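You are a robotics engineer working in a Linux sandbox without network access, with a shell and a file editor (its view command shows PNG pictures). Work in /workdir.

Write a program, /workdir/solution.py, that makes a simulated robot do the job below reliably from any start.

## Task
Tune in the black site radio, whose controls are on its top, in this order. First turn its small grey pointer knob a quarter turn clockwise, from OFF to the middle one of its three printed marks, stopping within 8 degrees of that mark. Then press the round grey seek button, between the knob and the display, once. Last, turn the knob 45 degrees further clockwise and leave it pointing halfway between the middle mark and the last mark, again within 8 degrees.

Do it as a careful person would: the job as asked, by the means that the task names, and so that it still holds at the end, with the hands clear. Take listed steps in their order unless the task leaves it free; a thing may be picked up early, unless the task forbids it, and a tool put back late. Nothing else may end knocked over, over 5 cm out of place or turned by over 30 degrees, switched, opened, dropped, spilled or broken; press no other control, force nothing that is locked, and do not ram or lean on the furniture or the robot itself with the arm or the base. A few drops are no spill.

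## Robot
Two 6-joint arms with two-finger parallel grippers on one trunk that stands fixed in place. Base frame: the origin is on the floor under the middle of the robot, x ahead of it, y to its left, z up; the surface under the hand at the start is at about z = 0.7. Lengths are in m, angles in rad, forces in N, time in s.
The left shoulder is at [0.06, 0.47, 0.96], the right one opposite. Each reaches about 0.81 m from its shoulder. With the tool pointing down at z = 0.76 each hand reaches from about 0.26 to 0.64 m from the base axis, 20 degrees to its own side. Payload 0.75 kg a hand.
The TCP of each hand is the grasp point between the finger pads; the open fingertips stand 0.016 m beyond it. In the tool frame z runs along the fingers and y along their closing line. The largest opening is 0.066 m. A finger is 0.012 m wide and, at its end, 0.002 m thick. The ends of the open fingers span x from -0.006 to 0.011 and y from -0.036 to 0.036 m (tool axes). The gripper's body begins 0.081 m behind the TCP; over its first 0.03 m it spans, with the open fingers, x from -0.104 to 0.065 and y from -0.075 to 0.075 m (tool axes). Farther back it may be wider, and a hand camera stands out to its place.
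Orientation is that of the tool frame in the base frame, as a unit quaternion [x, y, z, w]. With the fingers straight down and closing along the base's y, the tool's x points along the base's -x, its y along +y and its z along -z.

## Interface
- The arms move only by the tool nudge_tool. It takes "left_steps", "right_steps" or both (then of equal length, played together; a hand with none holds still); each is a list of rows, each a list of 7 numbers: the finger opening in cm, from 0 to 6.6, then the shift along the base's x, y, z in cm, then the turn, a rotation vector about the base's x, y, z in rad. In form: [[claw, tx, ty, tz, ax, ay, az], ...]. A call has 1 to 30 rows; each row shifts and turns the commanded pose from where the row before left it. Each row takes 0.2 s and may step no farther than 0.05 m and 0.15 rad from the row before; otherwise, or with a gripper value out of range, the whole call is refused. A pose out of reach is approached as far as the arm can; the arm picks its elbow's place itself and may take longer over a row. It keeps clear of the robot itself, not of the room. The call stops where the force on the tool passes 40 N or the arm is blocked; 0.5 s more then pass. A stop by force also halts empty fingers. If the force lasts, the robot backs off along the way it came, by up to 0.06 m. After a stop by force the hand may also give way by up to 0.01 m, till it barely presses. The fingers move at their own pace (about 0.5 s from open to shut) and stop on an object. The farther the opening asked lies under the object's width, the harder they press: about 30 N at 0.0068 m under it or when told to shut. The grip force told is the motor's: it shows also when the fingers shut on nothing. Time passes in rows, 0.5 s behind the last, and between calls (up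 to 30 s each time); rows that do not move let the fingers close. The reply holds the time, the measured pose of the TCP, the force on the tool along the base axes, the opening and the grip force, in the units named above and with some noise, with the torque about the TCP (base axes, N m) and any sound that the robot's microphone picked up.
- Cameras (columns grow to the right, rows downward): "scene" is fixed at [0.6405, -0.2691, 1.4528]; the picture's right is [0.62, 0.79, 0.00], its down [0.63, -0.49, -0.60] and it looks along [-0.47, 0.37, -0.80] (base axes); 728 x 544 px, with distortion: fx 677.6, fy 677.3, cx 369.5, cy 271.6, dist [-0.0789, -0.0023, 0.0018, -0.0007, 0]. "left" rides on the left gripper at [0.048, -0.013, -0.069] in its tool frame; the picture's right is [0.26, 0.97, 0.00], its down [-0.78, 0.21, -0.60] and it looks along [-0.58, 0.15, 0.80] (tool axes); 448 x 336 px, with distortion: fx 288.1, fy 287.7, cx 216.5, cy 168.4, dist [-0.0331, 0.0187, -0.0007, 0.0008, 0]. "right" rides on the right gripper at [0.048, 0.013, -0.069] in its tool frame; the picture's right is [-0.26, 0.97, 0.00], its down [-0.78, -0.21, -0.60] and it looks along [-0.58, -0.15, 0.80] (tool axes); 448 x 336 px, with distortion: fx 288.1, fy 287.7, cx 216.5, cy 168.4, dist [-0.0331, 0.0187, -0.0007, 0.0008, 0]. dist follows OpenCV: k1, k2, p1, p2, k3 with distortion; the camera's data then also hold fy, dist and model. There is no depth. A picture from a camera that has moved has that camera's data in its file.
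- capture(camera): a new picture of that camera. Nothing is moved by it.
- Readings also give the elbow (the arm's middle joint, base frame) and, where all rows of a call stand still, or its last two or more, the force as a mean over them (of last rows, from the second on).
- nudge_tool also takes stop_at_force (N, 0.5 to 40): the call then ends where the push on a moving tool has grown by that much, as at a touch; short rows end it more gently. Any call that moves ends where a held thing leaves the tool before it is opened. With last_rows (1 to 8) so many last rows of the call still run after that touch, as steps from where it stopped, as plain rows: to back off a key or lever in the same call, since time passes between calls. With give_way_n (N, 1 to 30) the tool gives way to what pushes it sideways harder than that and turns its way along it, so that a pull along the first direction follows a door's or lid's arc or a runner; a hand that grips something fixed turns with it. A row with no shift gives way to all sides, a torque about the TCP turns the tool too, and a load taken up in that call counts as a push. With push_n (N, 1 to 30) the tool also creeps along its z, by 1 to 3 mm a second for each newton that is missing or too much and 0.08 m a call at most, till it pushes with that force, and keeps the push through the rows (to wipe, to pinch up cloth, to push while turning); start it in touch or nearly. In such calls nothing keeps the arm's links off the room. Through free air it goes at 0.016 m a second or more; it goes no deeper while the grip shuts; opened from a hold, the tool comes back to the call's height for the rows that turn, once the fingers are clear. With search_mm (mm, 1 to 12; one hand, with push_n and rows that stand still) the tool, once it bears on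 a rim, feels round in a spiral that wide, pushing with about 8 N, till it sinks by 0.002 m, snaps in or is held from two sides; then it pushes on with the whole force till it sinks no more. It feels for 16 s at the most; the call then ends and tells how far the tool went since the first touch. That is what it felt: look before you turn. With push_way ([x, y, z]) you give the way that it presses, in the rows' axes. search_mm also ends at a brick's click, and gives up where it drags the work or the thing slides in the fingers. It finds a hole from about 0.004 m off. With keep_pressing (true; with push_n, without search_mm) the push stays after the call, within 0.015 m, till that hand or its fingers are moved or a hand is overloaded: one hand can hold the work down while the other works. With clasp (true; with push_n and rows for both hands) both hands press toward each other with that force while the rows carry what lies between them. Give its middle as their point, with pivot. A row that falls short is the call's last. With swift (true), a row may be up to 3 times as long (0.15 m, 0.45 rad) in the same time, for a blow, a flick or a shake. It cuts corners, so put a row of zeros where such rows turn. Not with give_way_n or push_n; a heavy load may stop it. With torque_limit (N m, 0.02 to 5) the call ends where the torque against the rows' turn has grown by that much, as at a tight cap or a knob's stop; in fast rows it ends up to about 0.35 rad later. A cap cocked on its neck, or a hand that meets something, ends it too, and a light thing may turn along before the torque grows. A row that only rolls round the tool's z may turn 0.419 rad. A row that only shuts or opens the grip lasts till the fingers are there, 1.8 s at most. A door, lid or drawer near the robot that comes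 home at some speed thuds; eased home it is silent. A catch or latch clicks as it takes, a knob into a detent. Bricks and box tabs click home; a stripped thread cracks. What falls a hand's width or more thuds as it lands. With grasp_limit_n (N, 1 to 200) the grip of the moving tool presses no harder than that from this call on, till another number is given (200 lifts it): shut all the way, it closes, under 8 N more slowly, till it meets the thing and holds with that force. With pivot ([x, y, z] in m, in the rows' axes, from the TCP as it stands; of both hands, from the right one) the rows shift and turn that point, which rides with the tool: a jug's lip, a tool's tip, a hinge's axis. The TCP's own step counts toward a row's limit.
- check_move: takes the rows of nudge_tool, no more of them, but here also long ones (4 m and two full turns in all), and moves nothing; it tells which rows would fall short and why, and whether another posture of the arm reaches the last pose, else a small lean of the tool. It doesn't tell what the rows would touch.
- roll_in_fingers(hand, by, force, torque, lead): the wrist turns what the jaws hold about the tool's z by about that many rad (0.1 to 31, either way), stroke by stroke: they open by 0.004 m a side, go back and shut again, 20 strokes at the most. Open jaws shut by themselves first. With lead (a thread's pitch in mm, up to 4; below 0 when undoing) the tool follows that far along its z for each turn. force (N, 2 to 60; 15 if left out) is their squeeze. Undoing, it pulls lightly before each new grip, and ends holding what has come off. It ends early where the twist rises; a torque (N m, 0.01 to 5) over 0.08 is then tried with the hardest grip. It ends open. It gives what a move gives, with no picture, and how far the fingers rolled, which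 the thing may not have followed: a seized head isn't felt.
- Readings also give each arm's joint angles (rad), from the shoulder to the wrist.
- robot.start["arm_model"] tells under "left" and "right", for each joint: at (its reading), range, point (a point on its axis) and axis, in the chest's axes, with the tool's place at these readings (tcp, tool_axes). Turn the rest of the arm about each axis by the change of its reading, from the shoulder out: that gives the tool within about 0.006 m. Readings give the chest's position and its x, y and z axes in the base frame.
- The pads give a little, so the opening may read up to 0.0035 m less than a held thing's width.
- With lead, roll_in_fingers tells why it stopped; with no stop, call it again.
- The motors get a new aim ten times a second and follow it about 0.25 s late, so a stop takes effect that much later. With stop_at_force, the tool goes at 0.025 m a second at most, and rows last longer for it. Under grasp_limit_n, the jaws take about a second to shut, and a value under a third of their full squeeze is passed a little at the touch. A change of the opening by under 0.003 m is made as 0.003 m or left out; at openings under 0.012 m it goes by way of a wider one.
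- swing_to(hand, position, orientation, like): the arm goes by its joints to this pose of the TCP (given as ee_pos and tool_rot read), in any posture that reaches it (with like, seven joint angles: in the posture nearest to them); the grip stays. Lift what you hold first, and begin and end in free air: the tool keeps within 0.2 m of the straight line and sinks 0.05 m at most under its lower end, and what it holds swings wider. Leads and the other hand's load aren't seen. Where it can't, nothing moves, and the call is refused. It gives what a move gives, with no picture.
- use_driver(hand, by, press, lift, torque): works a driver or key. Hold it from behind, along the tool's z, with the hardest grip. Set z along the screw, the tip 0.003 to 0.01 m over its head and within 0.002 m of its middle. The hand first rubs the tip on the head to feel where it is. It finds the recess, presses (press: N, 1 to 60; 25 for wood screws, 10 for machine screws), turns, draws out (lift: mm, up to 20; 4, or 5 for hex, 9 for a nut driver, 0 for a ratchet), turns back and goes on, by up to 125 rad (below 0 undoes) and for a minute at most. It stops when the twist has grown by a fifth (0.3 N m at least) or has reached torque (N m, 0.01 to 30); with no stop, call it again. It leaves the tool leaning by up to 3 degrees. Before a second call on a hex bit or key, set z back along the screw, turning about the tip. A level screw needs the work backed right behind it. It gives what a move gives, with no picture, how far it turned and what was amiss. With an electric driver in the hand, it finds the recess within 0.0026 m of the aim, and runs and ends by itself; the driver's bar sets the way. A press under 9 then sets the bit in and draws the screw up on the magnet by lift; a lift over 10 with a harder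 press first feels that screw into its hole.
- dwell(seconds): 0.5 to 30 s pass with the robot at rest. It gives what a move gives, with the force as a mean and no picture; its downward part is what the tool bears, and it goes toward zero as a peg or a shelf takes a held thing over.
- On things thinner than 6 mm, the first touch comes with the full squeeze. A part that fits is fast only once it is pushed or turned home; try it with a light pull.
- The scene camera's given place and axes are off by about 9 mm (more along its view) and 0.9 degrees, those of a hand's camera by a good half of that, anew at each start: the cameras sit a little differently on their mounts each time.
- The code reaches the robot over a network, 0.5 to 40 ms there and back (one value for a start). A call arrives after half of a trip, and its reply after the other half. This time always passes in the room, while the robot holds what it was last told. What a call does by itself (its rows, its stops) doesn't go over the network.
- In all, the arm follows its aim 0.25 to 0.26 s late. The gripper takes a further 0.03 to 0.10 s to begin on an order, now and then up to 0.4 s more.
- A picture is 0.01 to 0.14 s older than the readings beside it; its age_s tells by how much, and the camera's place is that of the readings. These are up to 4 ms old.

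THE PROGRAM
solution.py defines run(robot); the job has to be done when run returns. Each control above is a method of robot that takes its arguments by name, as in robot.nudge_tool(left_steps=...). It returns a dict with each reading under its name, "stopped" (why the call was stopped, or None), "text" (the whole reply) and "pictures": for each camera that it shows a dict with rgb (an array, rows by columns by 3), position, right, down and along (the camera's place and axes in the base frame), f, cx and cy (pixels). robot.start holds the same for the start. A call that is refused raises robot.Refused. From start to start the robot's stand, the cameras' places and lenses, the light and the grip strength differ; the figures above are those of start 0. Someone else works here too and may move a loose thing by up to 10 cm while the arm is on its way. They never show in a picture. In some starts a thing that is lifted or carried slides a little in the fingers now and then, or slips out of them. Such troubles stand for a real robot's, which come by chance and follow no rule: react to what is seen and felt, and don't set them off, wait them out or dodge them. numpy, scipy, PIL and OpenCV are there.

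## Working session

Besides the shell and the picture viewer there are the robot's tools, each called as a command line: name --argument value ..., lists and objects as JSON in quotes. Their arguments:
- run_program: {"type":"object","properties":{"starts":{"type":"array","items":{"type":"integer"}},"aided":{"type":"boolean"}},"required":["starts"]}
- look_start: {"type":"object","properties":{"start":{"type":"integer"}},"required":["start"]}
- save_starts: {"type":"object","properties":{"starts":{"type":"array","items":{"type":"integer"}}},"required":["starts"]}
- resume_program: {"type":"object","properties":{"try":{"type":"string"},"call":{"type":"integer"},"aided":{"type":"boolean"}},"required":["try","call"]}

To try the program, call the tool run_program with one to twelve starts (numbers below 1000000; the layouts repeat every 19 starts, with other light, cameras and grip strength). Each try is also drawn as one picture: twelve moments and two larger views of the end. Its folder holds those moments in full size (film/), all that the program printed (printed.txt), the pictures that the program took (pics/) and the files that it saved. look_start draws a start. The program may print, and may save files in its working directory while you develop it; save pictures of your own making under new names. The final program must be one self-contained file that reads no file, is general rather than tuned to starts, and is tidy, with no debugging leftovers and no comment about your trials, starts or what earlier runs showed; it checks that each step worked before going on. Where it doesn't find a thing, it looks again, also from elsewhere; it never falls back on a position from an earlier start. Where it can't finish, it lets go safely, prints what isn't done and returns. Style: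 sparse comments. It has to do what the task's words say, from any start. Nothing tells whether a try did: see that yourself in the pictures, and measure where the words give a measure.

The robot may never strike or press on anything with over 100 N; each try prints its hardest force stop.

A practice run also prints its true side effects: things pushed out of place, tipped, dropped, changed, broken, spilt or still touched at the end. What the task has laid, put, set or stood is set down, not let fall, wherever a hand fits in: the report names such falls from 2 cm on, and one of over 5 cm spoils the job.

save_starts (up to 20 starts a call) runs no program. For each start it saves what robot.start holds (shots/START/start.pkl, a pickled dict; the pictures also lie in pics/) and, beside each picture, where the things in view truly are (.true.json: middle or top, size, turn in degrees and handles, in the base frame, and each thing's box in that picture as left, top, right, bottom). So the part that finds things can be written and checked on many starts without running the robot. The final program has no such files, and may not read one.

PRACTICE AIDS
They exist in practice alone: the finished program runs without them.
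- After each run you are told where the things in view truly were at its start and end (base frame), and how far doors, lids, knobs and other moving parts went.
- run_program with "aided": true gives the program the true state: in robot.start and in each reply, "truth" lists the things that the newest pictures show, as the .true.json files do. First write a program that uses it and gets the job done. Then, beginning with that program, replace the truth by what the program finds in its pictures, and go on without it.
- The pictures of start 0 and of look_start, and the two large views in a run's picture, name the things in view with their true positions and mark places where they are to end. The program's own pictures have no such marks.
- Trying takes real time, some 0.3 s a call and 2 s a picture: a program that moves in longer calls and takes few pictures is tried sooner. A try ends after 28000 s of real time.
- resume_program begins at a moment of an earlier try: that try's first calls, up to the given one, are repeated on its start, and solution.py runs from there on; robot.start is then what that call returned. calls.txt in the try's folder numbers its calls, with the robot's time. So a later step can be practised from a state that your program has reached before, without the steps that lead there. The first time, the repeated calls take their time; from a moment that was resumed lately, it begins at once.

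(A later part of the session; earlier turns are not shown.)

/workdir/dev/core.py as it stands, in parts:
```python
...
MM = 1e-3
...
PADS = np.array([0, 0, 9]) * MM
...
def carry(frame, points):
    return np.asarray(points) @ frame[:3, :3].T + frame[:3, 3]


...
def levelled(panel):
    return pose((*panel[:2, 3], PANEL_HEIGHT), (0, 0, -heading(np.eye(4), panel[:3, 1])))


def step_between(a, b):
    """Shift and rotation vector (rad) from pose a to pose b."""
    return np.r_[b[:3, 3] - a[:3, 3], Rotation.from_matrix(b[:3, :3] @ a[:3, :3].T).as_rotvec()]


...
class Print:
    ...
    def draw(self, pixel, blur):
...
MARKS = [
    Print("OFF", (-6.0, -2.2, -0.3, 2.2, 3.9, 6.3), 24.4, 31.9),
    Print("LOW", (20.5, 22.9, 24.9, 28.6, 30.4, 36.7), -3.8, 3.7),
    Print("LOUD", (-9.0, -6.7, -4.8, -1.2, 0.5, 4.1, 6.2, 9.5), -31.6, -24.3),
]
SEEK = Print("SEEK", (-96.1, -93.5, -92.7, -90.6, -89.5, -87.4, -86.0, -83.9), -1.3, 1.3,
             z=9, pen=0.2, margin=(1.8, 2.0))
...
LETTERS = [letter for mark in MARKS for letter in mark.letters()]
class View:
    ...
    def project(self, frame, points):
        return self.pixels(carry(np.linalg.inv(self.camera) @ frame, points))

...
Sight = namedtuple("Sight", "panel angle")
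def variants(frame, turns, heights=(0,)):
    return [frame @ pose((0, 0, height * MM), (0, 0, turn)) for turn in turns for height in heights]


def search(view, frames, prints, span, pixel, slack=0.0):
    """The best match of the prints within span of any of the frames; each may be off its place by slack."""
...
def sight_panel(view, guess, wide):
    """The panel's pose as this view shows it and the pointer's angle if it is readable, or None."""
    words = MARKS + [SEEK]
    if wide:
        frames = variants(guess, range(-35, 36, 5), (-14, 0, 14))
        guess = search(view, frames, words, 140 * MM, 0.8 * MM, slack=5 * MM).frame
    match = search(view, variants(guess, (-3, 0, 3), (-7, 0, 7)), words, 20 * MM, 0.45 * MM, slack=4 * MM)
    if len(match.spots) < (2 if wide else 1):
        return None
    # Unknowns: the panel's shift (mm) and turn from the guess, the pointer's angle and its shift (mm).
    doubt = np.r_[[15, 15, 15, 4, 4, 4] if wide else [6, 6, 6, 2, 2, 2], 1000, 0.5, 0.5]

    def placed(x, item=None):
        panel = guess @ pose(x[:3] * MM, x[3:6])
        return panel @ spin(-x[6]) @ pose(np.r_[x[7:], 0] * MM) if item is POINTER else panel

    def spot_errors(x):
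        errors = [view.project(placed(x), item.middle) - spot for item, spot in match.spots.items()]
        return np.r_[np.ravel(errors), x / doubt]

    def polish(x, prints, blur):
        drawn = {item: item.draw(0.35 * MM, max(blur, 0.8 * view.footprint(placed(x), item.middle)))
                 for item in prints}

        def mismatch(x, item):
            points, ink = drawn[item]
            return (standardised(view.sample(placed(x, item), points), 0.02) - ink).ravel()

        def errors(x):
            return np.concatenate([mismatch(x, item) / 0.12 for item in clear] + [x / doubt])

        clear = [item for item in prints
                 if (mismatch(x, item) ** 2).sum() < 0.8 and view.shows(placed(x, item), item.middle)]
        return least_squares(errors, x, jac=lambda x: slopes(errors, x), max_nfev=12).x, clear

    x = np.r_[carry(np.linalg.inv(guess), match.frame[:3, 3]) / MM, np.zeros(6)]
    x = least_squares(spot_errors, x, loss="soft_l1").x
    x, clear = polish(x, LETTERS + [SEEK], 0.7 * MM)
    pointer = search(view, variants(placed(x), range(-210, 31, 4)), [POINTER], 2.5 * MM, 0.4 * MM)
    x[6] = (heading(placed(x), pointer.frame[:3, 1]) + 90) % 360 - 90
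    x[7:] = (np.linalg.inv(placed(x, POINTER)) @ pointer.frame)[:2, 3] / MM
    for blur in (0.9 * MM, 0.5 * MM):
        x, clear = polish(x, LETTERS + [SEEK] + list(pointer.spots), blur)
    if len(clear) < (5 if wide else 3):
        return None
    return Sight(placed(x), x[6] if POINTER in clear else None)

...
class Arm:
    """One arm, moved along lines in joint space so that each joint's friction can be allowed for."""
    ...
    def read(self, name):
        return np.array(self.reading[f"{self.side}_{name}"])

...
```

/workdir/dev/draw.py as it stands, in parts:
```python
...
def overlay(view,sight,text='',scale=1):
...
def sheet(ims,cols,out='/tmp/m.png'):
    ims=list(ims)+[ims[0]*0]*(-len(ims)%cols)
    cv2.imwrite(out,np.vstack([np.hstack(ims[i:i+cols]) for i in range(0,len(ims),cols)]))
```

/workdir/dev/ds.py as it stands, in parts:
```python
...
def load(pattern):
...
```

```bash
cd /workdir/dev; cat ds.py t9.py summ.py shownos.py; python summ.py ../runs/007_start14 ../runs/007_start17; cat ../runs/007_start14/trace.txt | head -70
```

```text
import pickle,numpy as np,glob
from core import View
def load(pattern):
    out=[]
    for f in sorted(sum((glob.glob(p) for p in pattern.split()),[])):
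        log,moves,sights=pickle.load(open(f+'/log.pkl','rb'))
        for k,(i,c,old,span,P,a) in enumerate(sights):
            if c is None: continue
            side,p=list(log[i][2]['pictures'].items())[0];v=View(p);v.camera=c
            t=log[i][2].get('truth')
            nxt=next((s[4] for s in sights[k:] if s[4] is not None),None)
            out.append(dict(name=f'{f.split("/")[-1]}:{i}{side[0]}',view=v,guess=old,span=span,panel=P,angle=a,true=t[0]['now'] if t else None,next=nxt,side=side))
    return out
import ds,core,numpy as np,sys,time
from core import *
from multiprocessing import Pool
np.set_printoptions(suppress=True,linewidth=220,precision=1)
cv2.setNumThreads(1)
D=ds.load(sys.argv[1])
def f(k):
    d=D[k];wide=d['span'] is True or d['span']>.1;t=time.time()
    s=sight_panel(d['view'],levelled(d['guess']) if wide else d['guess'],wide)
    if s is None: return d['name'],wide,None,None,time.time()-t
    return d['name'],wide,step_between(d['next'],s.panel)*[1e3,1e3,1e3,57,57,57],None if s.angle is None else s.angle-(d['true'] if d['true'] is not None else d['angle'] or 0),time.time()-t
with Pool(4) as p: R=p.map(f,range(len(D)))
for n,w,e,a,t in R:
    if e is None or a is None or abs(a)>1.8 or np.abs(e).max()>2: print(n,w,e,a and round(a,1),round(t,1))
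print(len(R),np.mean([r[4] for r in R if r[1]]),np.mean([r[4] for r in R if not r[1]]))
import pickle,numpy as np,sys,re
np.set_printoptions(suppress=True,linewidth=220,precision=1)
for f in sys.argv[1:]:
    log,moves,sights=pickle.load(open(f+'/log.pkl','rb'));txt=open(f+'/trace.txt').read()
    F=[(np.linalg.norm(r[s+'_force']),s[0],i) for i,(n,kw,r) in enumerate(log) if n=='nudge_tool' for s in('left','right') if s+'_steps' in kw]
    err=[]
    for i,c,old,span,P,a in sights:
        t=log[i][2].get('truth')
        err.append('X' if P is None else '-' if a is None else f"{a-t[0]['now']:.1f}" if t else f'{a:.0f}')
    print(f[-12:],'calls',len(log),'maxF %.0f %s %d'%max(F),'stops',[i for i,l in enumerate(log) if l[2].get('stopped')],'clicks',[i for i,l in enumerate(log) if l[2].get('heard')],
      'mount',re.findall(r'mount.*\] (\S+)',txt),'disp',re.findall(r'display (0\S+)',txt),re.findall(r'likeness (\S{4})',txt),'\n     ',' '.join(err),'|',txt.strip().split('\n')[-1])
import pickle,numpy as np,sys,cv2,draw
from core import *
ims=[]
for f in sys.argv[1:]:
    log,moves,sights=pickle.load(open(f+'/log.pkl','rb'));n=0
    for i,c,old,span,P,a in sights:
        if P is None or a is None:
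            n+=1
            if n>3: break
            v=View(list(log[i][2]['pictures'].values())[0])
            if c is not None: v.camera=c
            im=draw.overlay(v,None,f'{f[-10:]} {i} {span} {P is None}')
            ims.append(im)
draw.sheet(ims,4)
/007_start14 calls 60 maxF 27 r 43 stops [20] clicks [20, 37] mount ['0.88', '0.84'] disp ['0.79', '0.5', '0.81'] ['0.57'] 
      1.0 -0.8 -0.2 -0.4 0.3 0.9 X -0.3 0.4 -0.2 -0.2 -0.9 0.4 1.4 1.1 0.8 0.9 -0.3 | The radio is tuned in.
/007_start17 calls 60 maxF 29 r 25 stops [] clicks [22, 37] mount ['0.86', '0.88'] disp ['0.77', '0.49', '0.85'] ['0.57'] 
      1.7 -0.3 2.8 2.5 1.9 2.4 0.5 -0.1 -0.0 0.5 0.2 X -0.5 0.4 0.9 0.6 0.5 -0.7 | The radio is tuned in.
   l t=3.6 err [1.6 0.6 5.6] [-0.4 -0.5  0.3] F [11.1 -8.6 -0.3] w 0.0659
   l t=9.1 err [-1.7  0.8 -3.2] [ 0.2 -0.  -0.2] F [-3.   2.5  2.5] w 0.0659
   r t=11.9 err [0.8 0.5 6.4] [ 0.4 -0.8 -0.1] F [12.2 11.4  0.4] w 0.0659
   r t=17.5 err [ 0.2  0.5 -2.7] [-0.1 -0.  -0.3] F [-1.4 -3.1  1.6] w 0.0659
display 0.79 [ 0.503 -0.041  0.77 ] -88
display 0.5 [ 0.863 -0.331  0.77 ] 24
display 0.81 [ 0.49  -0.045  0.77 ] -88
   r t=23.6 err [-2.  -1.6 -6.1] [-0.6  0.4 -0.2] F [-18.9 -17.4  -2.2] w 0.0659
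mount [ 1.63 -3.24  4.15  0.03  0.06 -0.1 ] 0.88
sight 10 [10.9  4.2  1.9] 1.0 pads [ 63.1 -40.8  89.3] tips [ 66.6 -40.5  82.4] [0.0, -0.0]
   r t=30.7 err [-1.7  0.8 -2.2] [-0.4  0.   0.2] F [-11.4 -11.    2.2] w 0.0659
sight 12 [ 1.7  0.1 -0.3] -0.8 pads [-1.8 -4.2 60.9] tips [-3.   0.6 54.9] [0.0, -0.0]
   r t=33.3 err [-0.5  0.3 -0.9] [0.  0.  0.2] F [-12.7 -11.4   2.1] w 0.0659
sight 14 [ 0.8 -1.2  0.4] -0.2 pads [-1.2 -1.3 33.5] tips [-2.5  3.2 27.4] [0.0, -0.0]
   r t=35.6 err [-0.3 -2.1 -5.3] [-0.5  0.1 -0. ] F [-19.  -18.4   2.1] w 0.0659
sight 16 [ 0.2 -0.5  0.1] -0.4 pads [ 1.9 -0.4 17.6] tips [ 0.7  4.1 11.4] [0.0, -0.0]
   r t=37.7 err [-0.2  0.7 -0.4] [ 0.3  0.2 -0.2] F [12.5 11.  -5.6] w 0.0659
sight 18 [-0.1  0.3  0. ] 0.3 pads [-0.4 -0.3 22.6] tips [-1.6  4.2 16.4] [0.0, -0.0]
   >> 20 click stopped in row 25 (right hand): the held thing left the tool; the commanded pose is now the measured one
   r t=48.8 err [ 1.1  2.2 12.7] [-1.4 -0.4 -0.6] F [-6.9 -6.8 -0.5] w 0.0
   r t=50.8 err [1.  0.1 0.3] [ 0.  -0.4  0.1] F [-1.4 -1.4 -9. ] w 0.0
   r t=55.1 err [-2.2  1.3 -0.5] [ 0.1 -0.1 -0.1] F [20.4 18.1 -1.9] w 0.0659
sight 24 [0.9 3.  0.4] 90.0 pads [ 59.3 -34.   95.3] tips [ 62.5 -34.   88.2] [89.1, -0.0]
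   r t=60.2 err [ 2.5 -0.9 11.7] [ 1.1 -0.8 -0.1] F [11.3 10.6  0.9] w 0.0659
   l t=64.0 err [-0.5  0.6 -2.8] [-0.1  0.   0.3] F [-16.5  11.3  -1.1] w 0.0659
mount [ 2.83 -2.74  1.19  0.03  0.04 -0.01] 0.84
NO SIGHT 27 the left camera does not find the radio's controls
   l t=68.0 err [0.3 1.  0.9] [ 0.3  0.2 -0.1] F [ 19.  -13.   -1.1] w 0.0659
sight 29 [-7.8  0.7  7.3] 88.8 pads [-241.5   -7.8  104.5] tips [-245.3   -7.6   97.7] [89.1, -0.0]
   l t=73.4 err [ 0.2 -0.2 -0.1] [-0.1 -0.1 -0.4] F [-13.   11.7   1.4] w 0.0659
sight 31 [ 3.4  4.1 -5.7] 89.5 pads [-84.1  -5.3  76.6] tips [-86.2  -4.   69.3] [89.1, -0.0]
   l t=75.8 err [-2.8 -0.4 -1.7] [0.1 0.1 0.2] F [ 2.9 -2.3  5.3] w 0.0659
sight 33 [ 2.2  0.6 -0.2] 88.9 pads [-86.9  -6.   42.6] tips [-89.1  -4.7  35.2] [89.1, -0.0]
   l t=78.1 err [ 1.4 -0.   0.1] [0.2 0.2 0.4] F [-15.6  13.4   3. ] w 0.0659
sight 35 [0.3 0.5 0.6] 88.9 pads [-87.2  -0.2  31.8] tips [-89.5   1.1  24.4] [89.1, -0.0]
   >> 37 click None
   l t=83.1 err [ 0.7 -0.6  7.3] [-0.3  0.1 -0.3] F [ 1.8 -0.2 10.4] w 0.0
   l t=85.5 err [ 3.9 -3.8  7.2] [-0.7 -0.8 -0.1] F [ 1.8 -2.3 -7.1] w 0.0
   l t=90.2 err [2.5 3.  4.2] [-0.2 -0.2  0.8] F [ 17.1 -11.6  -4. ] w 0.0659
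sight 41 [-5.6 -5.1  4.2] 88.3 pads [-208.   -22.3  100.7] tips [-211.4  -22.3   93.7] [89.2, -0.0]
display likeness 0.5774924
   l t=94.9 err [1.5 0.1 7.8] [-0.5 -0.9 -0.2] F [12.2 -7.1  0.2] w 0.0659
   r t=98.8 err [-0.4 -0.8 -4.3] [-0.4  0.1  0. ] F [-19.5 -19.1  -2.6] w 0.0659
sight 44 [ 6.8 -0.9 -7. ] 89.6 pads [ 52.2 -34.6 103.5] tips [ 55.5 -34.1  96.5] [89.2, -0.0]
   r t=103.1 err [-0.3 -0.6 -0.4] [-0.1  0.2 -0.3] F [-12.4 -11.5   3.1] w 0.0659
sight 46 [ 0.8 -2.3  0.7] 90.6 pads [-1.7 -1.9 61.8] tips [ 0.2 -0.3 54.4] [89.2, -0.0]
   r t=105.6 err [-2.6  1.8 -0. ] [ 0.2 -0.1  0.3] F [-7.7 -6.9  3.5] w 0.0659
sight 48 [ 0.6 -0.3 -0.3] 90.3 pads [-2.2 -3.1 35.1] tips [-0.3 -1.6 27.7] [89.2, -0.0]
   r t=108.0 err [ 0.3 -1.3 -2.6] [ 0.   0.3 -0.1] F [-19.5 -17.4   2.8] w 0.0659
sight 50 [ 0.7  0.  -0.1] 90.0 pads [ 1.3 -0.3 20.5] tips [ 3.3  1.1 13.1] [89.2, -0.0]
   r t=110.2 err [ 0.2 -1.1 -0.3] [-0.2  0.3  0. ] F [ 0.3 -0.5 -6.9] w 0.0659
sight 52 [ 0.1  0.2 -0.1] 90.1 pads [ 1.3  0.1 22.8] tips [ 3.3  1.5 15.4] [89.2, -0.0]
   r t=118.3 err [-0.3  0.3  4.6] [-1.1 -0.4 -0. ] F [-17.9 -16.9  -8.6] w 0.0109
   r t=122.0 err [-0.6 -0.4 -1.7] [-0.3  0.3  0.1] F [-1.7 -2.2 -7.9] w 0.0655
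   r t=125.7 err [ 1.  -0.7  4.1] [ 0.6  0.2 -0.3] F [19.1 18.  -2.8] w 0.0655
sight 58 [-1.5  2.6  0.8] 134.0 pads [ 60.1 -27.8 100.3] tips [ 63.2 -27.7  93.2] [134.3, -0.0]
   r t=131.4 err [0.4 1.3 8.9] [ 0.6 -1.   0.1] F [12.2  9.6 -0.1] w 0.0655
The radio is tuned in.
```

View /workdir/start0/pics/000_scene.png

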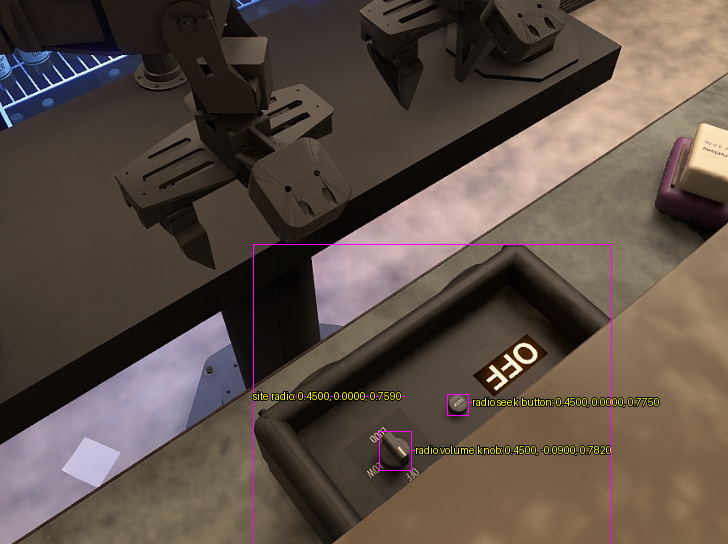

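```bash
cd /workdir/dev; cat > t11.py <<'EOF'
import ds,core,numpy as np,sys
from core import *
np.set_printoptions(suppress=True,linewidth=220,precision=1)
D=[d for d in ds.load('../runs/007_start1[47]') if d['panel'] is None]
for d in D:
    view=d['view'];guess=levelled(d['guess']);words=MARKS+[SEEK]
    print(d['name'],'guess->next',step_between(guess,d['next'])*[1e3,1e3,1e3,57,57,57])
    frames = variants(guess, range(-35, 36, 5), (-14, 0, 14))
    m=search(view, frames, words, 140 * MM, 0.8 * MM, slack=5 * MM)
    print(' coarse',m.score,step_between(m.frame,d['next'])*[1e3,1e3,1e3,57,57,57],[s.layout[0] for s in m.spots])
    m2=search(view, variants(m.frame, (-3, 0, 3), (-7, 0, 7)), words, 20 * MM, 0.45 * MM, slack=4 * MM)
    print(' fine',m2.score,step_between(m2.frame,d['next'])*[1e3,1e3,1e3,57,57,57],[(s.layout[0],v) for s,v in m2.spots.items()])
    m3=search(view, variants(d['next'], (-3, 0, 3), (-7, 0, 7)), words, 20 * MM, 0.45 * MM, slack=4 * MM)
    print(' true',m3.score,step_between(m3.frame,d['next'])*[1e3,1e3,1e3,57,57,57],[(s.layout[0],v) for s,v in m3.spots.items()])
    m3=search(view, variants(d['next'], (-3, 0, 3), (-7, 0, 7)), words, 20 * MM, 0.8 * MM, slack=5 * MM)
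    print(' true coarse',m3.score,step_between(m3.frame,d['next'])*[1e3,1e3,1e3,57,57,57],[(s.layout[0],v) for s,v in m3.spots.items()])
    cv2.imwrite(f'/tmp/miss_{d["name"][-9:-4]}.png',cv2.resize(view.picture['rgb'][...,::-1],None,fx=2,fy=2))
EOF
OMP_NUM_THREADS=1 python t11.py; ls /tmp/miss_*; cat draw.py
```

```text
007_start14:27l guess->next [-7.8  0.7  9.9 -2.   2.5  1.5]
 coarse 1.4518974 [-0.8 -8.2 -4.1 -2.   2.5  1.5] ['OFF', 'LOUD', 'SEEK']
 fine 1.463848 [-0.8 -8.2 -4.1 -2.   2.5  1.5] [('OFF', array([213.9, 276.8])), ('LOUD', array([158.4, 269.7])), ('SEEK', array([207. , 214.1]))]
 true 1.4877081 [-1.3 -2.3  0.1  0.   0.   0. ] [('OFF', array([214. , 276.7])), ('LOUD', array([158.5, 269.7])), ('SEEK', array([206.9, 214.2]))]
 true coarse 1.4595898 [-0.8 -2.4  0.1  0.   0.   0. ] [('OFF', array([214.2, 276.4])), ('LOUD', array([158.6, 269.5])), ('SEEK', array([207., 214.]))]
007_start17:41l guess->next [-1.9  1.8 -5.5  1.2 -1.7 -0. ]
 coarse 1.4853915 [-6.2 16.4  8.5  1.2 -1.7 -0. ] ['OFF', 'LOUD', 'SEEK']
 fine 1.5590575 [-4.7  8.2  1.5  1.2 -1.7 -0. ] [('OFF', array([214.7, 259.9])), ('LOW', array([187.7, 275.6])), ('LOUD', array([161.3, 252.1])), ('SEEK', array([208.9, 200.7]))]
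 true 1.5714887 [-4.7  6.  -0.   0.   0.   0. ] [('OFF', array([214.7, 260. ])), ('LOW', array([188. , 275.2])), ('LOUD', array([161.4, 251.9])), ('SEEK', array([209.1, 200.5]))]
 true coarse 1.5393112 [-2.4 -5.4 -7.2  0.   0.   0. ] [('OFF', array([214.5, 260. ])), ('LOUD', array([161.5, 251.9])), ('SEEK', array([209.3, 200.4]))]
/tmp/miss_art14.png
/tmp/miss_art17.png
import cv2,numpy as np
import core
def overlay(view,sight,text='',scale=1):
    im=(255*(view.picture['rgb'][...,::-1]/255.)**.8).astype(np.uint8).copy()
    im=cv2.resize(im,None,fx=scale,fy=scale,interpolation=cv2.INTER_CUBIC)
    if sight:
        for it in core.MARKS+[core.SEEK,core.POINTER]:
            if it is core.POINTER and sight.angle is None: continue
            f=sight.panel@core.spin(-sight.angle) if it is core.POINTER else sight.panel
            for l in it.lines:
                uv=(view.project(f,np.c_[l,[it.z]*2])+.5)*scale-.5
                if (uv>-90).all(): cv2.line(im,tuple((uv[0]*16).astype(int)),tuple((uv[1]*16).astype(int)),(0,0,255),1,cv2.LINE_AA,4)
    cv2.putText(im,text,(2,im.shape[0]-6),0,.45,(0,255,255),1)
    return im
def sheet(ims,cols,out='/tmp/m.png'):
    ims=list(ims)+[ims[0]*0]*(-len(ims)%cols)
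    cv2.imwrite(out,np.vstack([np.hstack(ims[i:i+cols]) for i in range(0,len(ims),cols)]))
```

```bash
cd /workdir/dev; cat > t12.py <<'EOF'
import ds,core,numpy as np,sys,inspect,draw
from core import *
np.set_printoptions(suppress=True,linewidth=220,precision=2)
src=inspect.getsource(core.sight_panel).replace("        return least_squares(errors, x, jac","        print('  x',x,[(i.layout[0],round(float((mismatch(x,i)**2).sum()),2)) for i in prints]);L.append(Sight(placed(x),x[6]))\n        return least_squares(errors, x, jac")
L=[]
exec(src)
D=[d for d in ds.load('../runs/007_start1[47]') if d['panel'] is None]
ims=[]
for d in D:
    L.clear()
    print(d['name']);s=sight_panel(d['view'],levelled(d['guess']),True)
    for l in (L[0],L[-1]): ims.append(draw.overlay(d['view'],l,scale=5)[800:1550,650:1350])
draw.sheet(ims,2)
EOF
OMP_NUM_THREADS=1 python t12.py
```

```text
007_start14:27l
  x [0. 0. 0. 0. 0. 0. 0. 0. 0.] [('O', 1.78), ('F', 1.92), ('F', 1.53), ('L', 2.92), ('O', 1.97), ('W', 1.31), ('L', 1.46), ('O', 1.05), ('U', 1.01), ('D', 0.85), ('SEEK', 2.04)]
  x [ 0.   0.   0.   0.   0.   0.  90.   0.4 -2.4] [('O', 1.77), ('F', 1.92), ('F', 1.51), ('L', 2.93), ('O', 1.97), ('W', 1.31), ('L', 1.46), ('O', 1.03), ('U', 1.0), ('D', 0.83), ('SEEK', 2.03), ('I', 0.57)]
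  x [-2.73 -0.61 -1.4   0.12  0.79  0.19 88.52  0.   -0.03] [('O', 1.61), ('F', 1.89), ('F', 1.94), ('L', 2.52), ('O', 2.09), ('W', 1.6), ('L', 2.68), ('O', 1.02), ('U', 0.72), ('D', 0.82), ('SEEK', 2.27), ('I', 0.16)]
007_start17:41l
  x [-10.31  -3.07   7.53   1.    -0.76   0.55   0.     0.     0.  ] [('O', 0.43), ('F', 1.13), ('F', 0.47), ('L', 3.04), ('O', 2.12), ('W', 1.63), ('L', 2.41), ('O', 1.87), ('U', 1.99), ('D', 1.78), ('SEEK', 0.31)]
  x [-10.27  -3.34   6.45   2.08  -0.11   0.07  94.    -0.4    1.6 ] [('O', 0.33), ('F', 0.82), ('F', 0.19), ('L', 3.21), ('O', 1.96), ('W', 1.61), ('L', 0.87), ('O', 1.16), ('U', 1.29), ('D', 1.27), ('SEEK', 0.27), ('I', 0.32)]
  x [-10.88  -3.54   7.28   1.39  -0.16   0.13  93.46   0.2    0.4 ] [('O', 0.33), ('F', 0.83), ('F', 0.2), ('L', 3.18), ('O', 2.01), ('W', 1.67), ('L', 1.13), ('O', 1.16), ('U', 1.19), ('D', 1.31), ('SEEK', 0.23), ('I', 0.33)]
```

View /tmp/m.png

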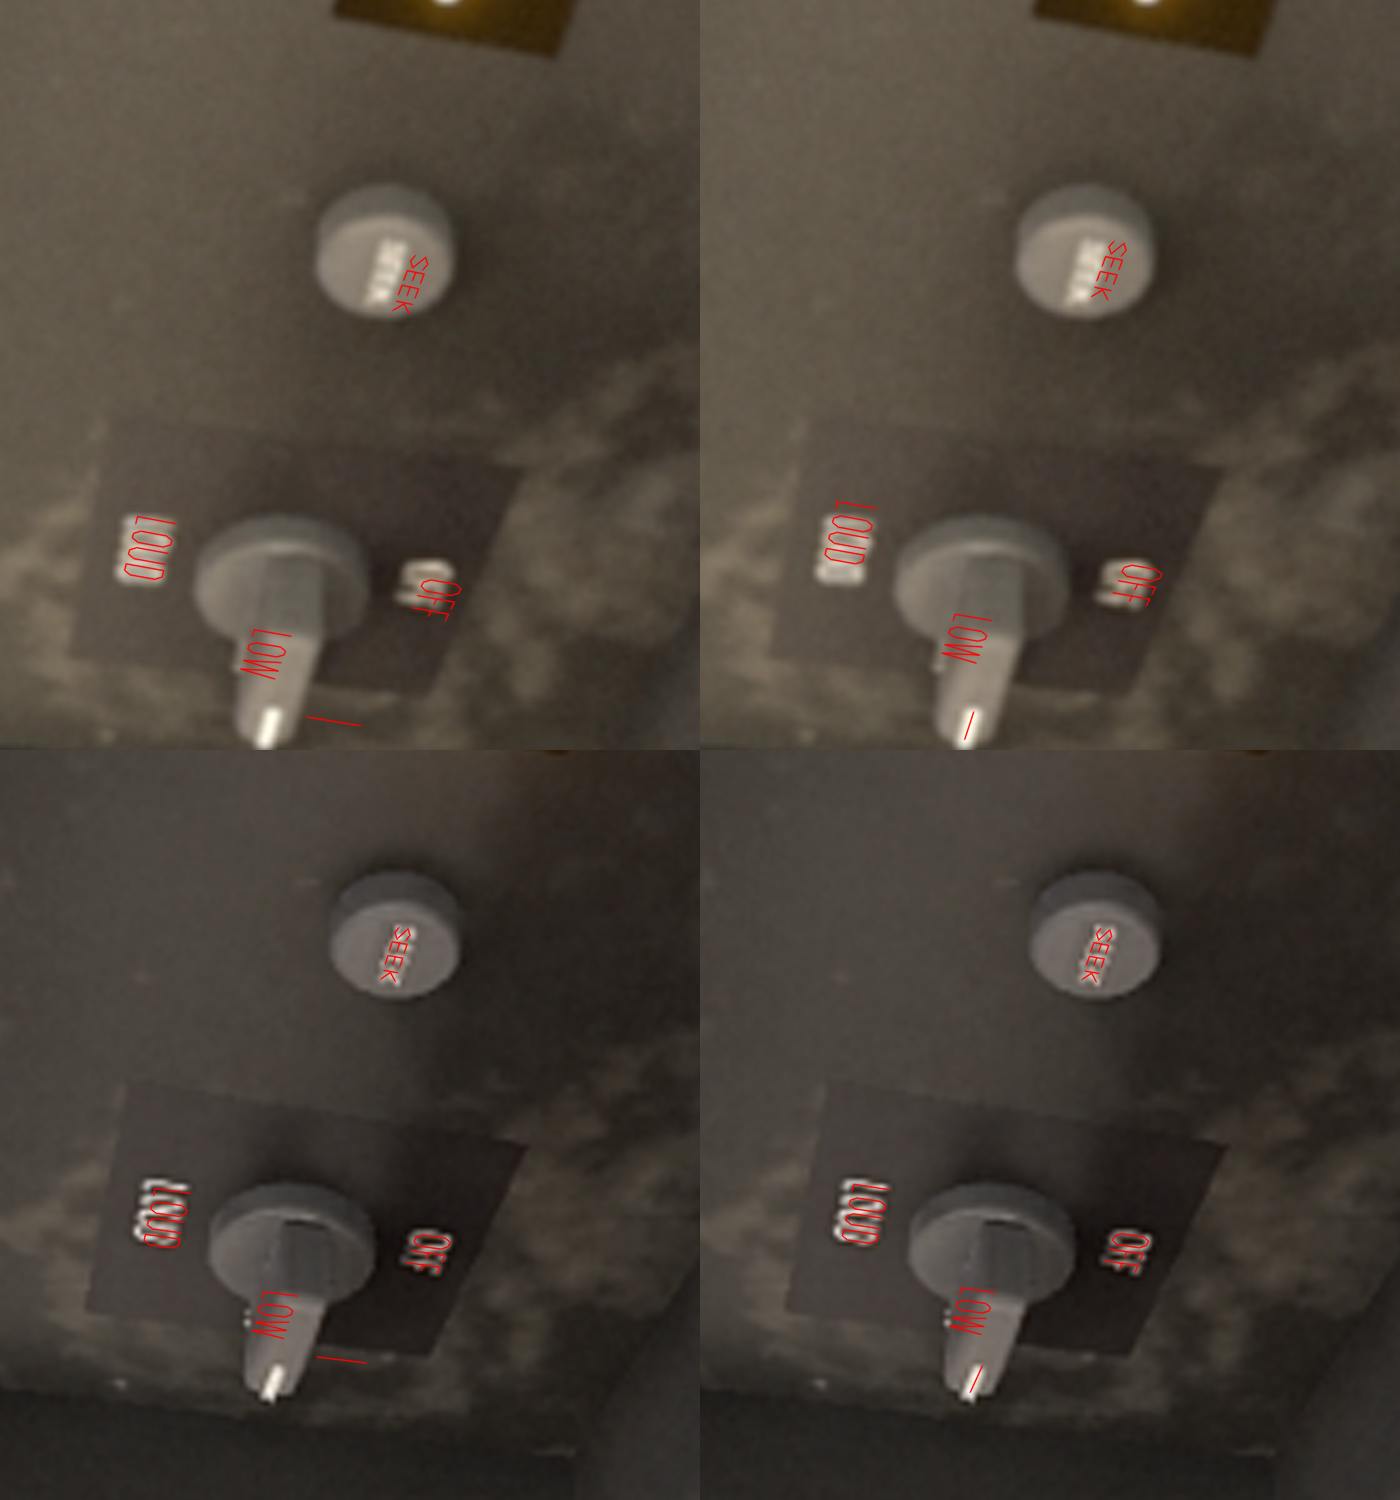

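```bash
cd /workdir/dev; cp core.py core_007.py; cp job.py job_007.py
python - <<'EOF'
s=open('core.py').read()
old='''    x = least_squares(spot_errors, x, loss="soft_l1").x
'''
new='''    for loss in ("soft_l1", "cauchy"):
        x = x + least_squares(lambda change: spot_errors(x + change), np.zeros(9), loss=loss, f_scale=0.6).x
'''
assert old in s
open('core.py','w').write(s.replace(old,new))
EOF
OMP_NUM_THREADS=1 python t12.py; nproc; time OMP_NUM_THREADS=1 python t9.py '../runs/00[567]_*'
```

```text
007_start14:27l
  x [ 6.45 -1.01 -5.43 -2.33 -1.59  1.15  0.    0.    0.  ] [('O', 0.52), ('F', 0.79), ('F', 0.34), ('L', 2.95), ('O', 1.76), ('W', 1.29), ('L', 1.28), ('O', 0.47), ('U', 0.6), ('D', 0.53), ('SEEK', 0.14)]
  x [ 7.44 -0.82 -6.28 -2.51 -1.76  1.22 90.    0.   -0.8 ] [('O', 0.51), ('F', 0.64), ('F', 0.38), ('L', 3.0), ('O', 1.79), ('W', 1.31), ('L', 1.26), ('O', 0.43), ('U', 0.58), ('D', 0.48), ('SEEK', 0.14), ('I', 0.17)]
  x [ 7.57 -0.8  -6.39 -2.51 -1.77  1.22 89.41 -0.06 -0.48] [('O', 0.54), ('F', 0.64), ('F', 0.39), ('L', 3.0), ('O', 1.79), ('W', 1.31), ('L', 1.25), ('O', 0.46), ('U', 0.6), ('D', 0.49), ('SEEK', 0.13), ('I', 0.17)]
007_start17:41l
  x [-5.5  -1.95  2.83  1.78 -1.    0.28  0.    0.    0.  ] [('O', 0.47), ('F', 0.72), ('F', 0.2), ('L', 3.32), ('O', 1.97), ('W', 1.77), ('L', 1.02), ('O', 1.69), ('U', 1.83), ('D', 1.82), ('SEEK', 0.26)]
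  x [-5.75 -2.04  2.82  2.4  -0.92  0.12 90.    0.8   2.4 ] [('O', 0.37), ('F', 0.78), ('F', 0.19), ('L', 3.3), ('O', 1.98), ('W', 1.76), ('L', 1.34), ('O', 1.77), ('U', 1.9), ('D', 1.84), ('SEEK', 0.26), ('I', 0.33)]
  x [-7.34 -2.54  4.7   1.1  -0.93  0.21 94.67  0.39  0.8 ] [('O', 0.38), ('F', 0.79), ('F', 0.18), ('L', 3.24), ('O', 2.06), ('W', 1.75), ('L', 1.67), ('O', 1.9), ('U', 1.84), ('D', 1.73), ('SEEK', 0.24), ('I', 0.37)]
2
005_start2:47r False [ 0. -0.  0. -0.  0.  0.] 1.8 0.5
006_start4:28l False [-10.6  -4.    1.8  -1.5   1.2  -0.5] 0.6 0.6
006_start4:32l False [-10.6  -4.6   0.6  -1.6   1.   -0.5] 0.4 0.5
006_start4:36l False [-10.8  -4.    0.5  -1.4   0.6  -0.5] 0.3 0.4
006_start4:40l False [-10.4  -4.1   0.6  -1.4   0.4  -0.5] -1.0 0.4
006_start5:26l True [-0.9  4.   2.3  0.8 -0.4 -0.3] 0.7 3.8
006_start7:28l True [-0.2 -3.2  4.5 -0.5 -0.2 -0.4] 0.4 4.0
006_start7:30l True [ 2.6 -3.   8.1 -0.4 -0.4 -0.1] 0.0 4.0
006_start7:32l True [-3.3 -3.3  3.2 -0.4  0.1 -0.7] 0.6 4.2
006_start8:26l True [-0.  -0.8 -4.5  0.3  0.2  0.3] 0.3 4.2
006_start8:28l True [-0.3 -0.  -8.2  0.6  0.3  0.2] -0.7 4.2
006_start8:30l True [ 0.8 -1.5 -2.7  0.1 -0.1  0.7] 0.1 4.4
007_start11:18r False [ 0. -0. -0. -0.  0.  0.] 2.3 0.6
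007_start11:48r False [ 0.  0.  0.  0. -0. -0.] 1.8 0.5
007_start14:27l True [-0.2  0.7 -2.2  0.3  0.  -0.2] 0.3 3.9
007_start17:10r True [-0. -0.  0. -0. -0. -0.] 1.8 4.5
007_start17:14r False [-0.   0.  -0.   0.1  0.  -0. ] 2.5 0.9
007_start17:16r False [ 0. -0.  0. -0.  0.  0.] 2.6 0.8
007_start17:20r False [ 0. -0. -0.  0.  0.  0.] 2.4 0.7
007_start17:41l True [ 3.7 -8.  -3.1 -2.   0.6  0.2] 3.8 4.3
365 4.082709418402778 0.7462241846582164
real	3m4.812s
user	4m39.610s
sys	1m24.621s
```

```bash
cd /workdir/dev; python - <<'EOF'
s=open('core.py').read()
old=s[s.index("    def spot_errors(x):"):s.index("    def polish(x")]
new='''    def fit_spots(without):
        def errors(change):
            x = rough + change
            misses = [view.project(placed(x), item.middle) - spot
                      for item, spot in match.spots.items() if item is not without]
            return np.r_[np.ravel(misses), x / doubt]

        return rough + least_squares(errors, np.zeros(9), loss="soft_l1").x

'''
s=s.replace(old,new)
old=s[s.index("    x = np.r_[carry(np.linalg.inv(guess), match.frame"):s.index("    pointer = search(")]
new='''    # A word that the knob hides may match in a wrong place, so each is also left out in turn.
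    fits = [polish(fit_spots(without), LETTERS + [SEEK], 0.7 * MM) for without in (None, *match.spots)]
    x, clear = max(fits, key=lambda fit: len(fit[1]))
'''
s=s.replace(old,new)
old='''    doubt = np.r_[[15, 15, 15, 4, 4, 4] if wide else [6, 6, 6, 2, 2, 2], 1000, 0.5, 0.5]
'''
s=s.replace(old,'''    rough = np.r_[carry(np.linalg.inv(guess), match.frame[:3, 3]) / MM, np.zeros(6)]
'''+old)
open('core.py','w').write(s)
EOF
sed -i 's/Pool(4)/Pool(2)/' t9.py; time OMP_NUM_THREADS=1 python t9.py '../runs/00[567]_*'
```

```text
005_start2:47r False [ 0. -0.  0.  0.  0.  0.] 1.8 0.5
006_start4:28l False [-10.6  -4.    1.8  -1.5   1.2  -0.5] 0.6 0.4
006_start4:32l False [-10.6  -4.4   0.6  -1.6   0.9  -0.5] 0.1 0.3
006_start4:36l False [-10.7  -4.    0.5  -1.5   0.7  -0.5] 0.2 0.3
006_start4:40l False [-10.5  -3.9   0.8  -1.3   0.4  -0.5] -1.0 0.3
006_start5:26l True [-0.9  4.1  2.3  0.9 -0.4 -0.3] -0.1 2.0
006_start7:28l True [-0.2 -3.2  4.5 -0.5 -0.2 -0.4] 0.7 1.9
006_start7:30l True [ 2.6 -2.9  8.2 -0.4 -0.4 -0.1] -0.1 1.9
006_start7:32l True [-3.3 -3.3  3.2 -0.4  0.1 -0.7] 0.4 2.0
006_start8:26l True [-0.  -0.8 -4.6  0.3  0.2  0.3] -0.1 1.9
006_start8:28l True [-0.3 -0.  -8.2  0.6  0.3  0.2] -0.6 1.8
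006_start8:30l True [ 0.8 -1.5 -2.7  0.1 -0.1  0.7] -0.1 2.1
007_start11:18r False [ 0.  0. -0. -0.  0.  0.] 2.3 0.5
007_start11:48r False [ 0.  0. -0.  0. -0.  0.] 1.8 0.5
007_start14:27l True [-0.2  0.7 -2.3  0.2  0.  -0.2] 0.0 2.0
007_start17:14r False [-0.  0.  0.  0. -0. -0.] 2.7 0.5
007_start17:16r False [ 0.  0. -0. -0.  0.  0.] 2.5 0.5
007_start17:20r False [-0.  -0.   0.   0.2 -0.  -0. ] 2.2 0.6
007_start17:41l True [ 1.8 -0.6  2.  -0.2  0.   0. ] 0.1 2.2
365 2.2655595355563696 0.6655143178027609
real	3m50.911s
user	6m23.724s
sys	1m13.352s
```

```bash
cd /workdir/dev; cat > t13.py <<'EOF'
import pickle,numpy as np,glob,sys
from core import *
np.set_printoptions(suppress=True,linewidth=250,precision=1)
class R: pass
for f in sorted(sum((glob.glob(p) for p in sys.argv[1:]),[])):
    log,moves,sights=pickle.load(open(f+'/log.pkl','rb'))
    r=R();r.start=log[0][2];arm=Arm(r,'right')
    for i,(n,kw,rd) in enumerate(log):
        if kw.get('grasp_limit_n') and 'right_steps' in kw:
            P=[s for s in sights if s[0]<i and s[4] is not None][-1][4]
            out=[]
            j=i+1
            while log[j+1][0]=='nudge_tool' and log[j+1][1]['right_steps'][0][0]==0 and not log[j][2]['stopped']: j+=1
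            for k in (i-1,i,j):
                arm.reading=log[k][2];rel=np.linalg.inv(P)@arm.tool
                out.append(f"{carry(rel,PADS)*1e3} F{arm.read('force').round(0)} w{arm.read('width')*1e3:.1f}")
            lean=np.degrees(np.arccos(-rel[2,2]))
            print(f[-7:],i,'lean %.0f'%lean,' | '.join(out),'g',log[i][2]['right_finger_force'],'tq',arm.read('torque').round(2)*100)
EOF
python t13.py '../runs/007*'; cat ../runs/007_start14/calls.txt | sed -n 17,24p | cut -c1-400
```

```text
17 37.7 s nudge_tool
18 37.7 s capture
19 42.2 s nudge_tool
20 48.8 s nudge_tool
21 50.8 s nudge_tool
22 52.7 s nudge_tool
23 55.1 s nudge_tool
24 55.1 s captureTraceback (most recent call last):
  File "/workdir/dev/t13.py", line 15, in <module>
    arm.reading=log[k][2];rel=np.linalg.inv(P)@arm.tool
                                               ^^^^^^^^
  File "/workdir/dev/core.py", line 372, in tool
    return self.forward(self.joints)[0]
                        ^^^^^^^^^^^
  File "/workdir/dev/core.py", line 368, in joints
    return self.read("joint angles")[self.JOINTS]
           ~~~~~~~~~^^^^^^^^^^^^^^^^
  File "/workdir/dev/core.py", line 364, in read
    return np.array(self.reading[f"{self.side}_{name}"])
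                    ~~~~~~~~~~~~^^^^^^^^^^^^^^^^^^^^^^^
KeyError: 'right_joint angles'
```

```bash
cd /workdir/dev; sed -i 's/for k in (i-1,i,j)/for k in (i-2,i,j)/' t13.py; python t13.py '../runs/007*'
```

```text
start10 19 lean 7 [ 0.2 -0.3 22.4] F[-6. -7. -3.] w65.9 | [ 0.8  2.4 24.3] F[-5. -6. -1.] w11.8 | [ 3.4 -0.2 24.8] F[-10. -11.  -0.] w11.8 g 14.9 tq [-25.  -1.  13.]
start10 53 lean 7 [-2.  -1.  22.8] F[-4. -3.  2.] w65.7 | [-2.8 -1.  22.6] F[-9. -8.  3.] w11.8 | [-1.6  0.4 22.6] F[ 9.  8. -3.] w11.0 g 11.6 tq [-31.  23.   7.]
start11 19 lean 14 [ 1.1  0.8 23. ] F[16. 17. -3.] w66.0 | [ 2.4  0.6 20.9] F[7. 8. 1.] w12.9 | [ 5.5 -1.3 24.2] F[-25. -26.  -8.] w12.7 g 14.3 tq [38.  1.  5.]
start11 55 lean 15 [ 0.9  0.4 21.8] F[15. 13. -7.] w65.7 | [ 0.3 -1.6 22.1] F[ 6.  6. -4.] w13.0 | [ 0.2 -1.6 22.2] F[ 6.  5. -1.] w11.1 g 13.6 tq [-11.   0.   8.]
start12 19 lean 15 [ 1.   0.  21.8] F[ 4.  4. -5.] w66.0 | [ 1.1  1.1 23.1] F[-8. -8. -4.] w13.0 | [ 4.7 -2.  24.6] F[-19. -19.   0.] w12.9 g 14.2 tq [20.  5.  4.]
start12 53 lean 15 [ 1.6 -1.7 20.3] F[14. 13.  0.] w66.0 | [ 2.6 -2.2 20. ] F[12. 12.  2.] w12.9 | [ 1.9 -4.2 19.7] F[-4. -4. -4.] w10.9 g 15.0 tq [ 48. -25.  -1.]
start13 19 lean 13 [ 0.6 -0.9 21.5] F[21. 20. -5.] w66.1 | [ 2.1 -1.  21. ] F[ 3.  1. -2.] w12.8 | [ 2.7 -3.3 23.7] F[-12. -10.  -7.] w12.8 g 10.6 tq [ 21. -10.   7.]
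start13 51 lean 13 [ 0.7  0.5 24.2] F[3. 4. 5.] w66.1 | [ 1.9 -1.  19.7] F[-5. -3.  4.] w12.5 | [ 2.3 -1.5 20.9] F[ 6.  3. -2.] w11.0 g 11.2 tq [-18.  42.   7.]
start14 19 lean 14 [-0.4 -0.3 22.6] F[12. 11. -6.] w65.9 | [-0.5  0.2 24.5] F[18. 17.  0.] w12.8 | [-3.   1.  37.1] F[-7. -7. -0.] w0.0 g 15.9 tq [ 19. -33.   1.]
start14 53 lean 15 [ 1.3  0.1 22.8] F[ 0. -0. -7.] w65.9 | [-1.2 -0.9 25.3] F[18. 18.  1.] w12.8 | [-1.4 -1.2 29.9] F[-18. -17.  -9.] w10.9 g 15.7 tq [ 32. -23.   1.]
start15 17 lean 13 [-1.  -1.4 22. ] F[-13. -12.   4.] w66.0 | [-1.  -0.1 21.8] F[-19. -18.   2.] w12.7 | [ 0.9 -1.8 21.7] F[-7. -6. -0.] w12.7 g 10.8 tq [19.  0.  0.]
start15 47 lean 13 [-0.4 -0.1 23.1] F[-15. -14.   3.] w65.7 | [-1.5 -0.4 21.7] F[-20. -19.   1.] w12.7 | [-0.6  0.5 21.7] F[14. 10.  0.] w10.9 g 16.5 tq [-28.  45.   5.]
start16 17 lean 13 [-1.1  0.8 23.8] F[-9. -8.  5.] w65.9 | [-0.4  1.5 21.8] F[-11. -10.   4.] w13.0 | [ 0.8  0.  23.5] F[-15. -14.  -4.] w12.6 g 10.4 tq [34.  1.  3.]
start16 51 lean 14 [ 0.1 -0.9 20.8] F[-2. -0.  0.] w65.5 | [ 1.6  0.7 21.4] F[4. 3. 2.] w12.6 | [ 1.5 -0.1 22. ] F[ 3.  5. -3.] w10.9 g 16.6 tq [ -7. -41.   9.]
start17 21 lean 16 [ 1.6  1.  24.3] F[18. 20. -6.] w66.1 | [ 1.5  0.9 25.2] F[11. 11. -1.] w12.6 | [ 4.7 -1.7 27.8] F[-7. -8. -3.] w12.3 g 16.3 tq [-10.  24.  10.]
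start17 53 lean 16 [-1.1 -1.  22.7] F[-18. -19.   2.] w66.1 | [-2.2 -0.1 21.5] F[-8. -7.  2.] w12.9 | [-1.7  1.  22.6] F[-7. -8. -4.] w10.9 g 16.4 tq [ 25. -32.   9.]
start18 19 lean 16 [ 0.4 -0.4 22.3] F[ 9.  9. -1.] w66.1 | [ 0.7 -1.2 20.8] F[12. 10.  1.] w13.2 | [ 2.2 -2.1 21.6] F[ 2.  2. -2.] w13.2 g 15.7 tq [-36.  39.   3.]
start18 49 lean 16 [ 1.1 -0.2 23.7] F[-16. -14.   3.] w66.1 | [-1.  -0.9 23.3] F[-6. -5.  4.] w13.2 | [-0.4  0.  24.7] F[-11. -13.  -6.] w11.2 g 16.4 tq [36. -8.  3.]
_start4 21 lean 5 [ 1.   0.3 24.8] F[23. 20. -4.] w66.0 | [-0.4 -0.5 25.6] F[22. 19.  0.] w11.4 | [ 0.3 -2.2 27.1] F[-7. -7. -0.] w11.4 g 15.4 tq [10.  9.  4.]
_start4 57 lean 5 [ 0.4  1.1 24.1] F[-14. -11.   3.] w66.0 | [-1.8  0.7 23.4] F[-21. -17.   2.] w11.5 | [-1.4  1.2 23.7] F[-8. -8. -6.] w11.0 g 14.6 tq [ 50. -20.   1.]
_start7 19 lean 5 [ 0.2 -0.1 21.6] F[-2. -2. -6.] w66.0 | [ 1.3  2.2 25.5] F[-6. -8. -3.] w11.6 | [ 3.5  0.9 28. ] F[-25. -25.  -9.] w11.4 g 14.4 tq [ 25. -13.   6.]
_start7 53 lean 6 [-0.9  0.8 24.7] F[-10. -10.  -5.] w66.0 | [-3.7  0.2 26.1] F[8. 8. 0.] w11.6 | [-2.4  1.7 26.7] F[19. 16.  1.] w11.0 g 13.3 tq [-37.  38.   9.]
_start9 17 lean 1 [ 0.8 -0.5 22.1] F[-0.  0.  5.] w66.0 | [-0.1 -0.4 21.6] F[6. 7. 6.] w10.9 | [ 0.8 -2.3 21.7] F[-8. -4. -3.] w11.0 g 12.4 tq [ 30. -11.   2.]
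_start9 49 lean 1 [-0.7  0.8 25.6] F[ 3.  2. -8.] w66.0 | [-3.5  0.6 28.4] F[-4. -3. -5.] w10.9 | [-2.2  1.  28.3] F[-13. -14.  -4.] w10.9 g 14.8 tq [ 29. -42.   8.]
```

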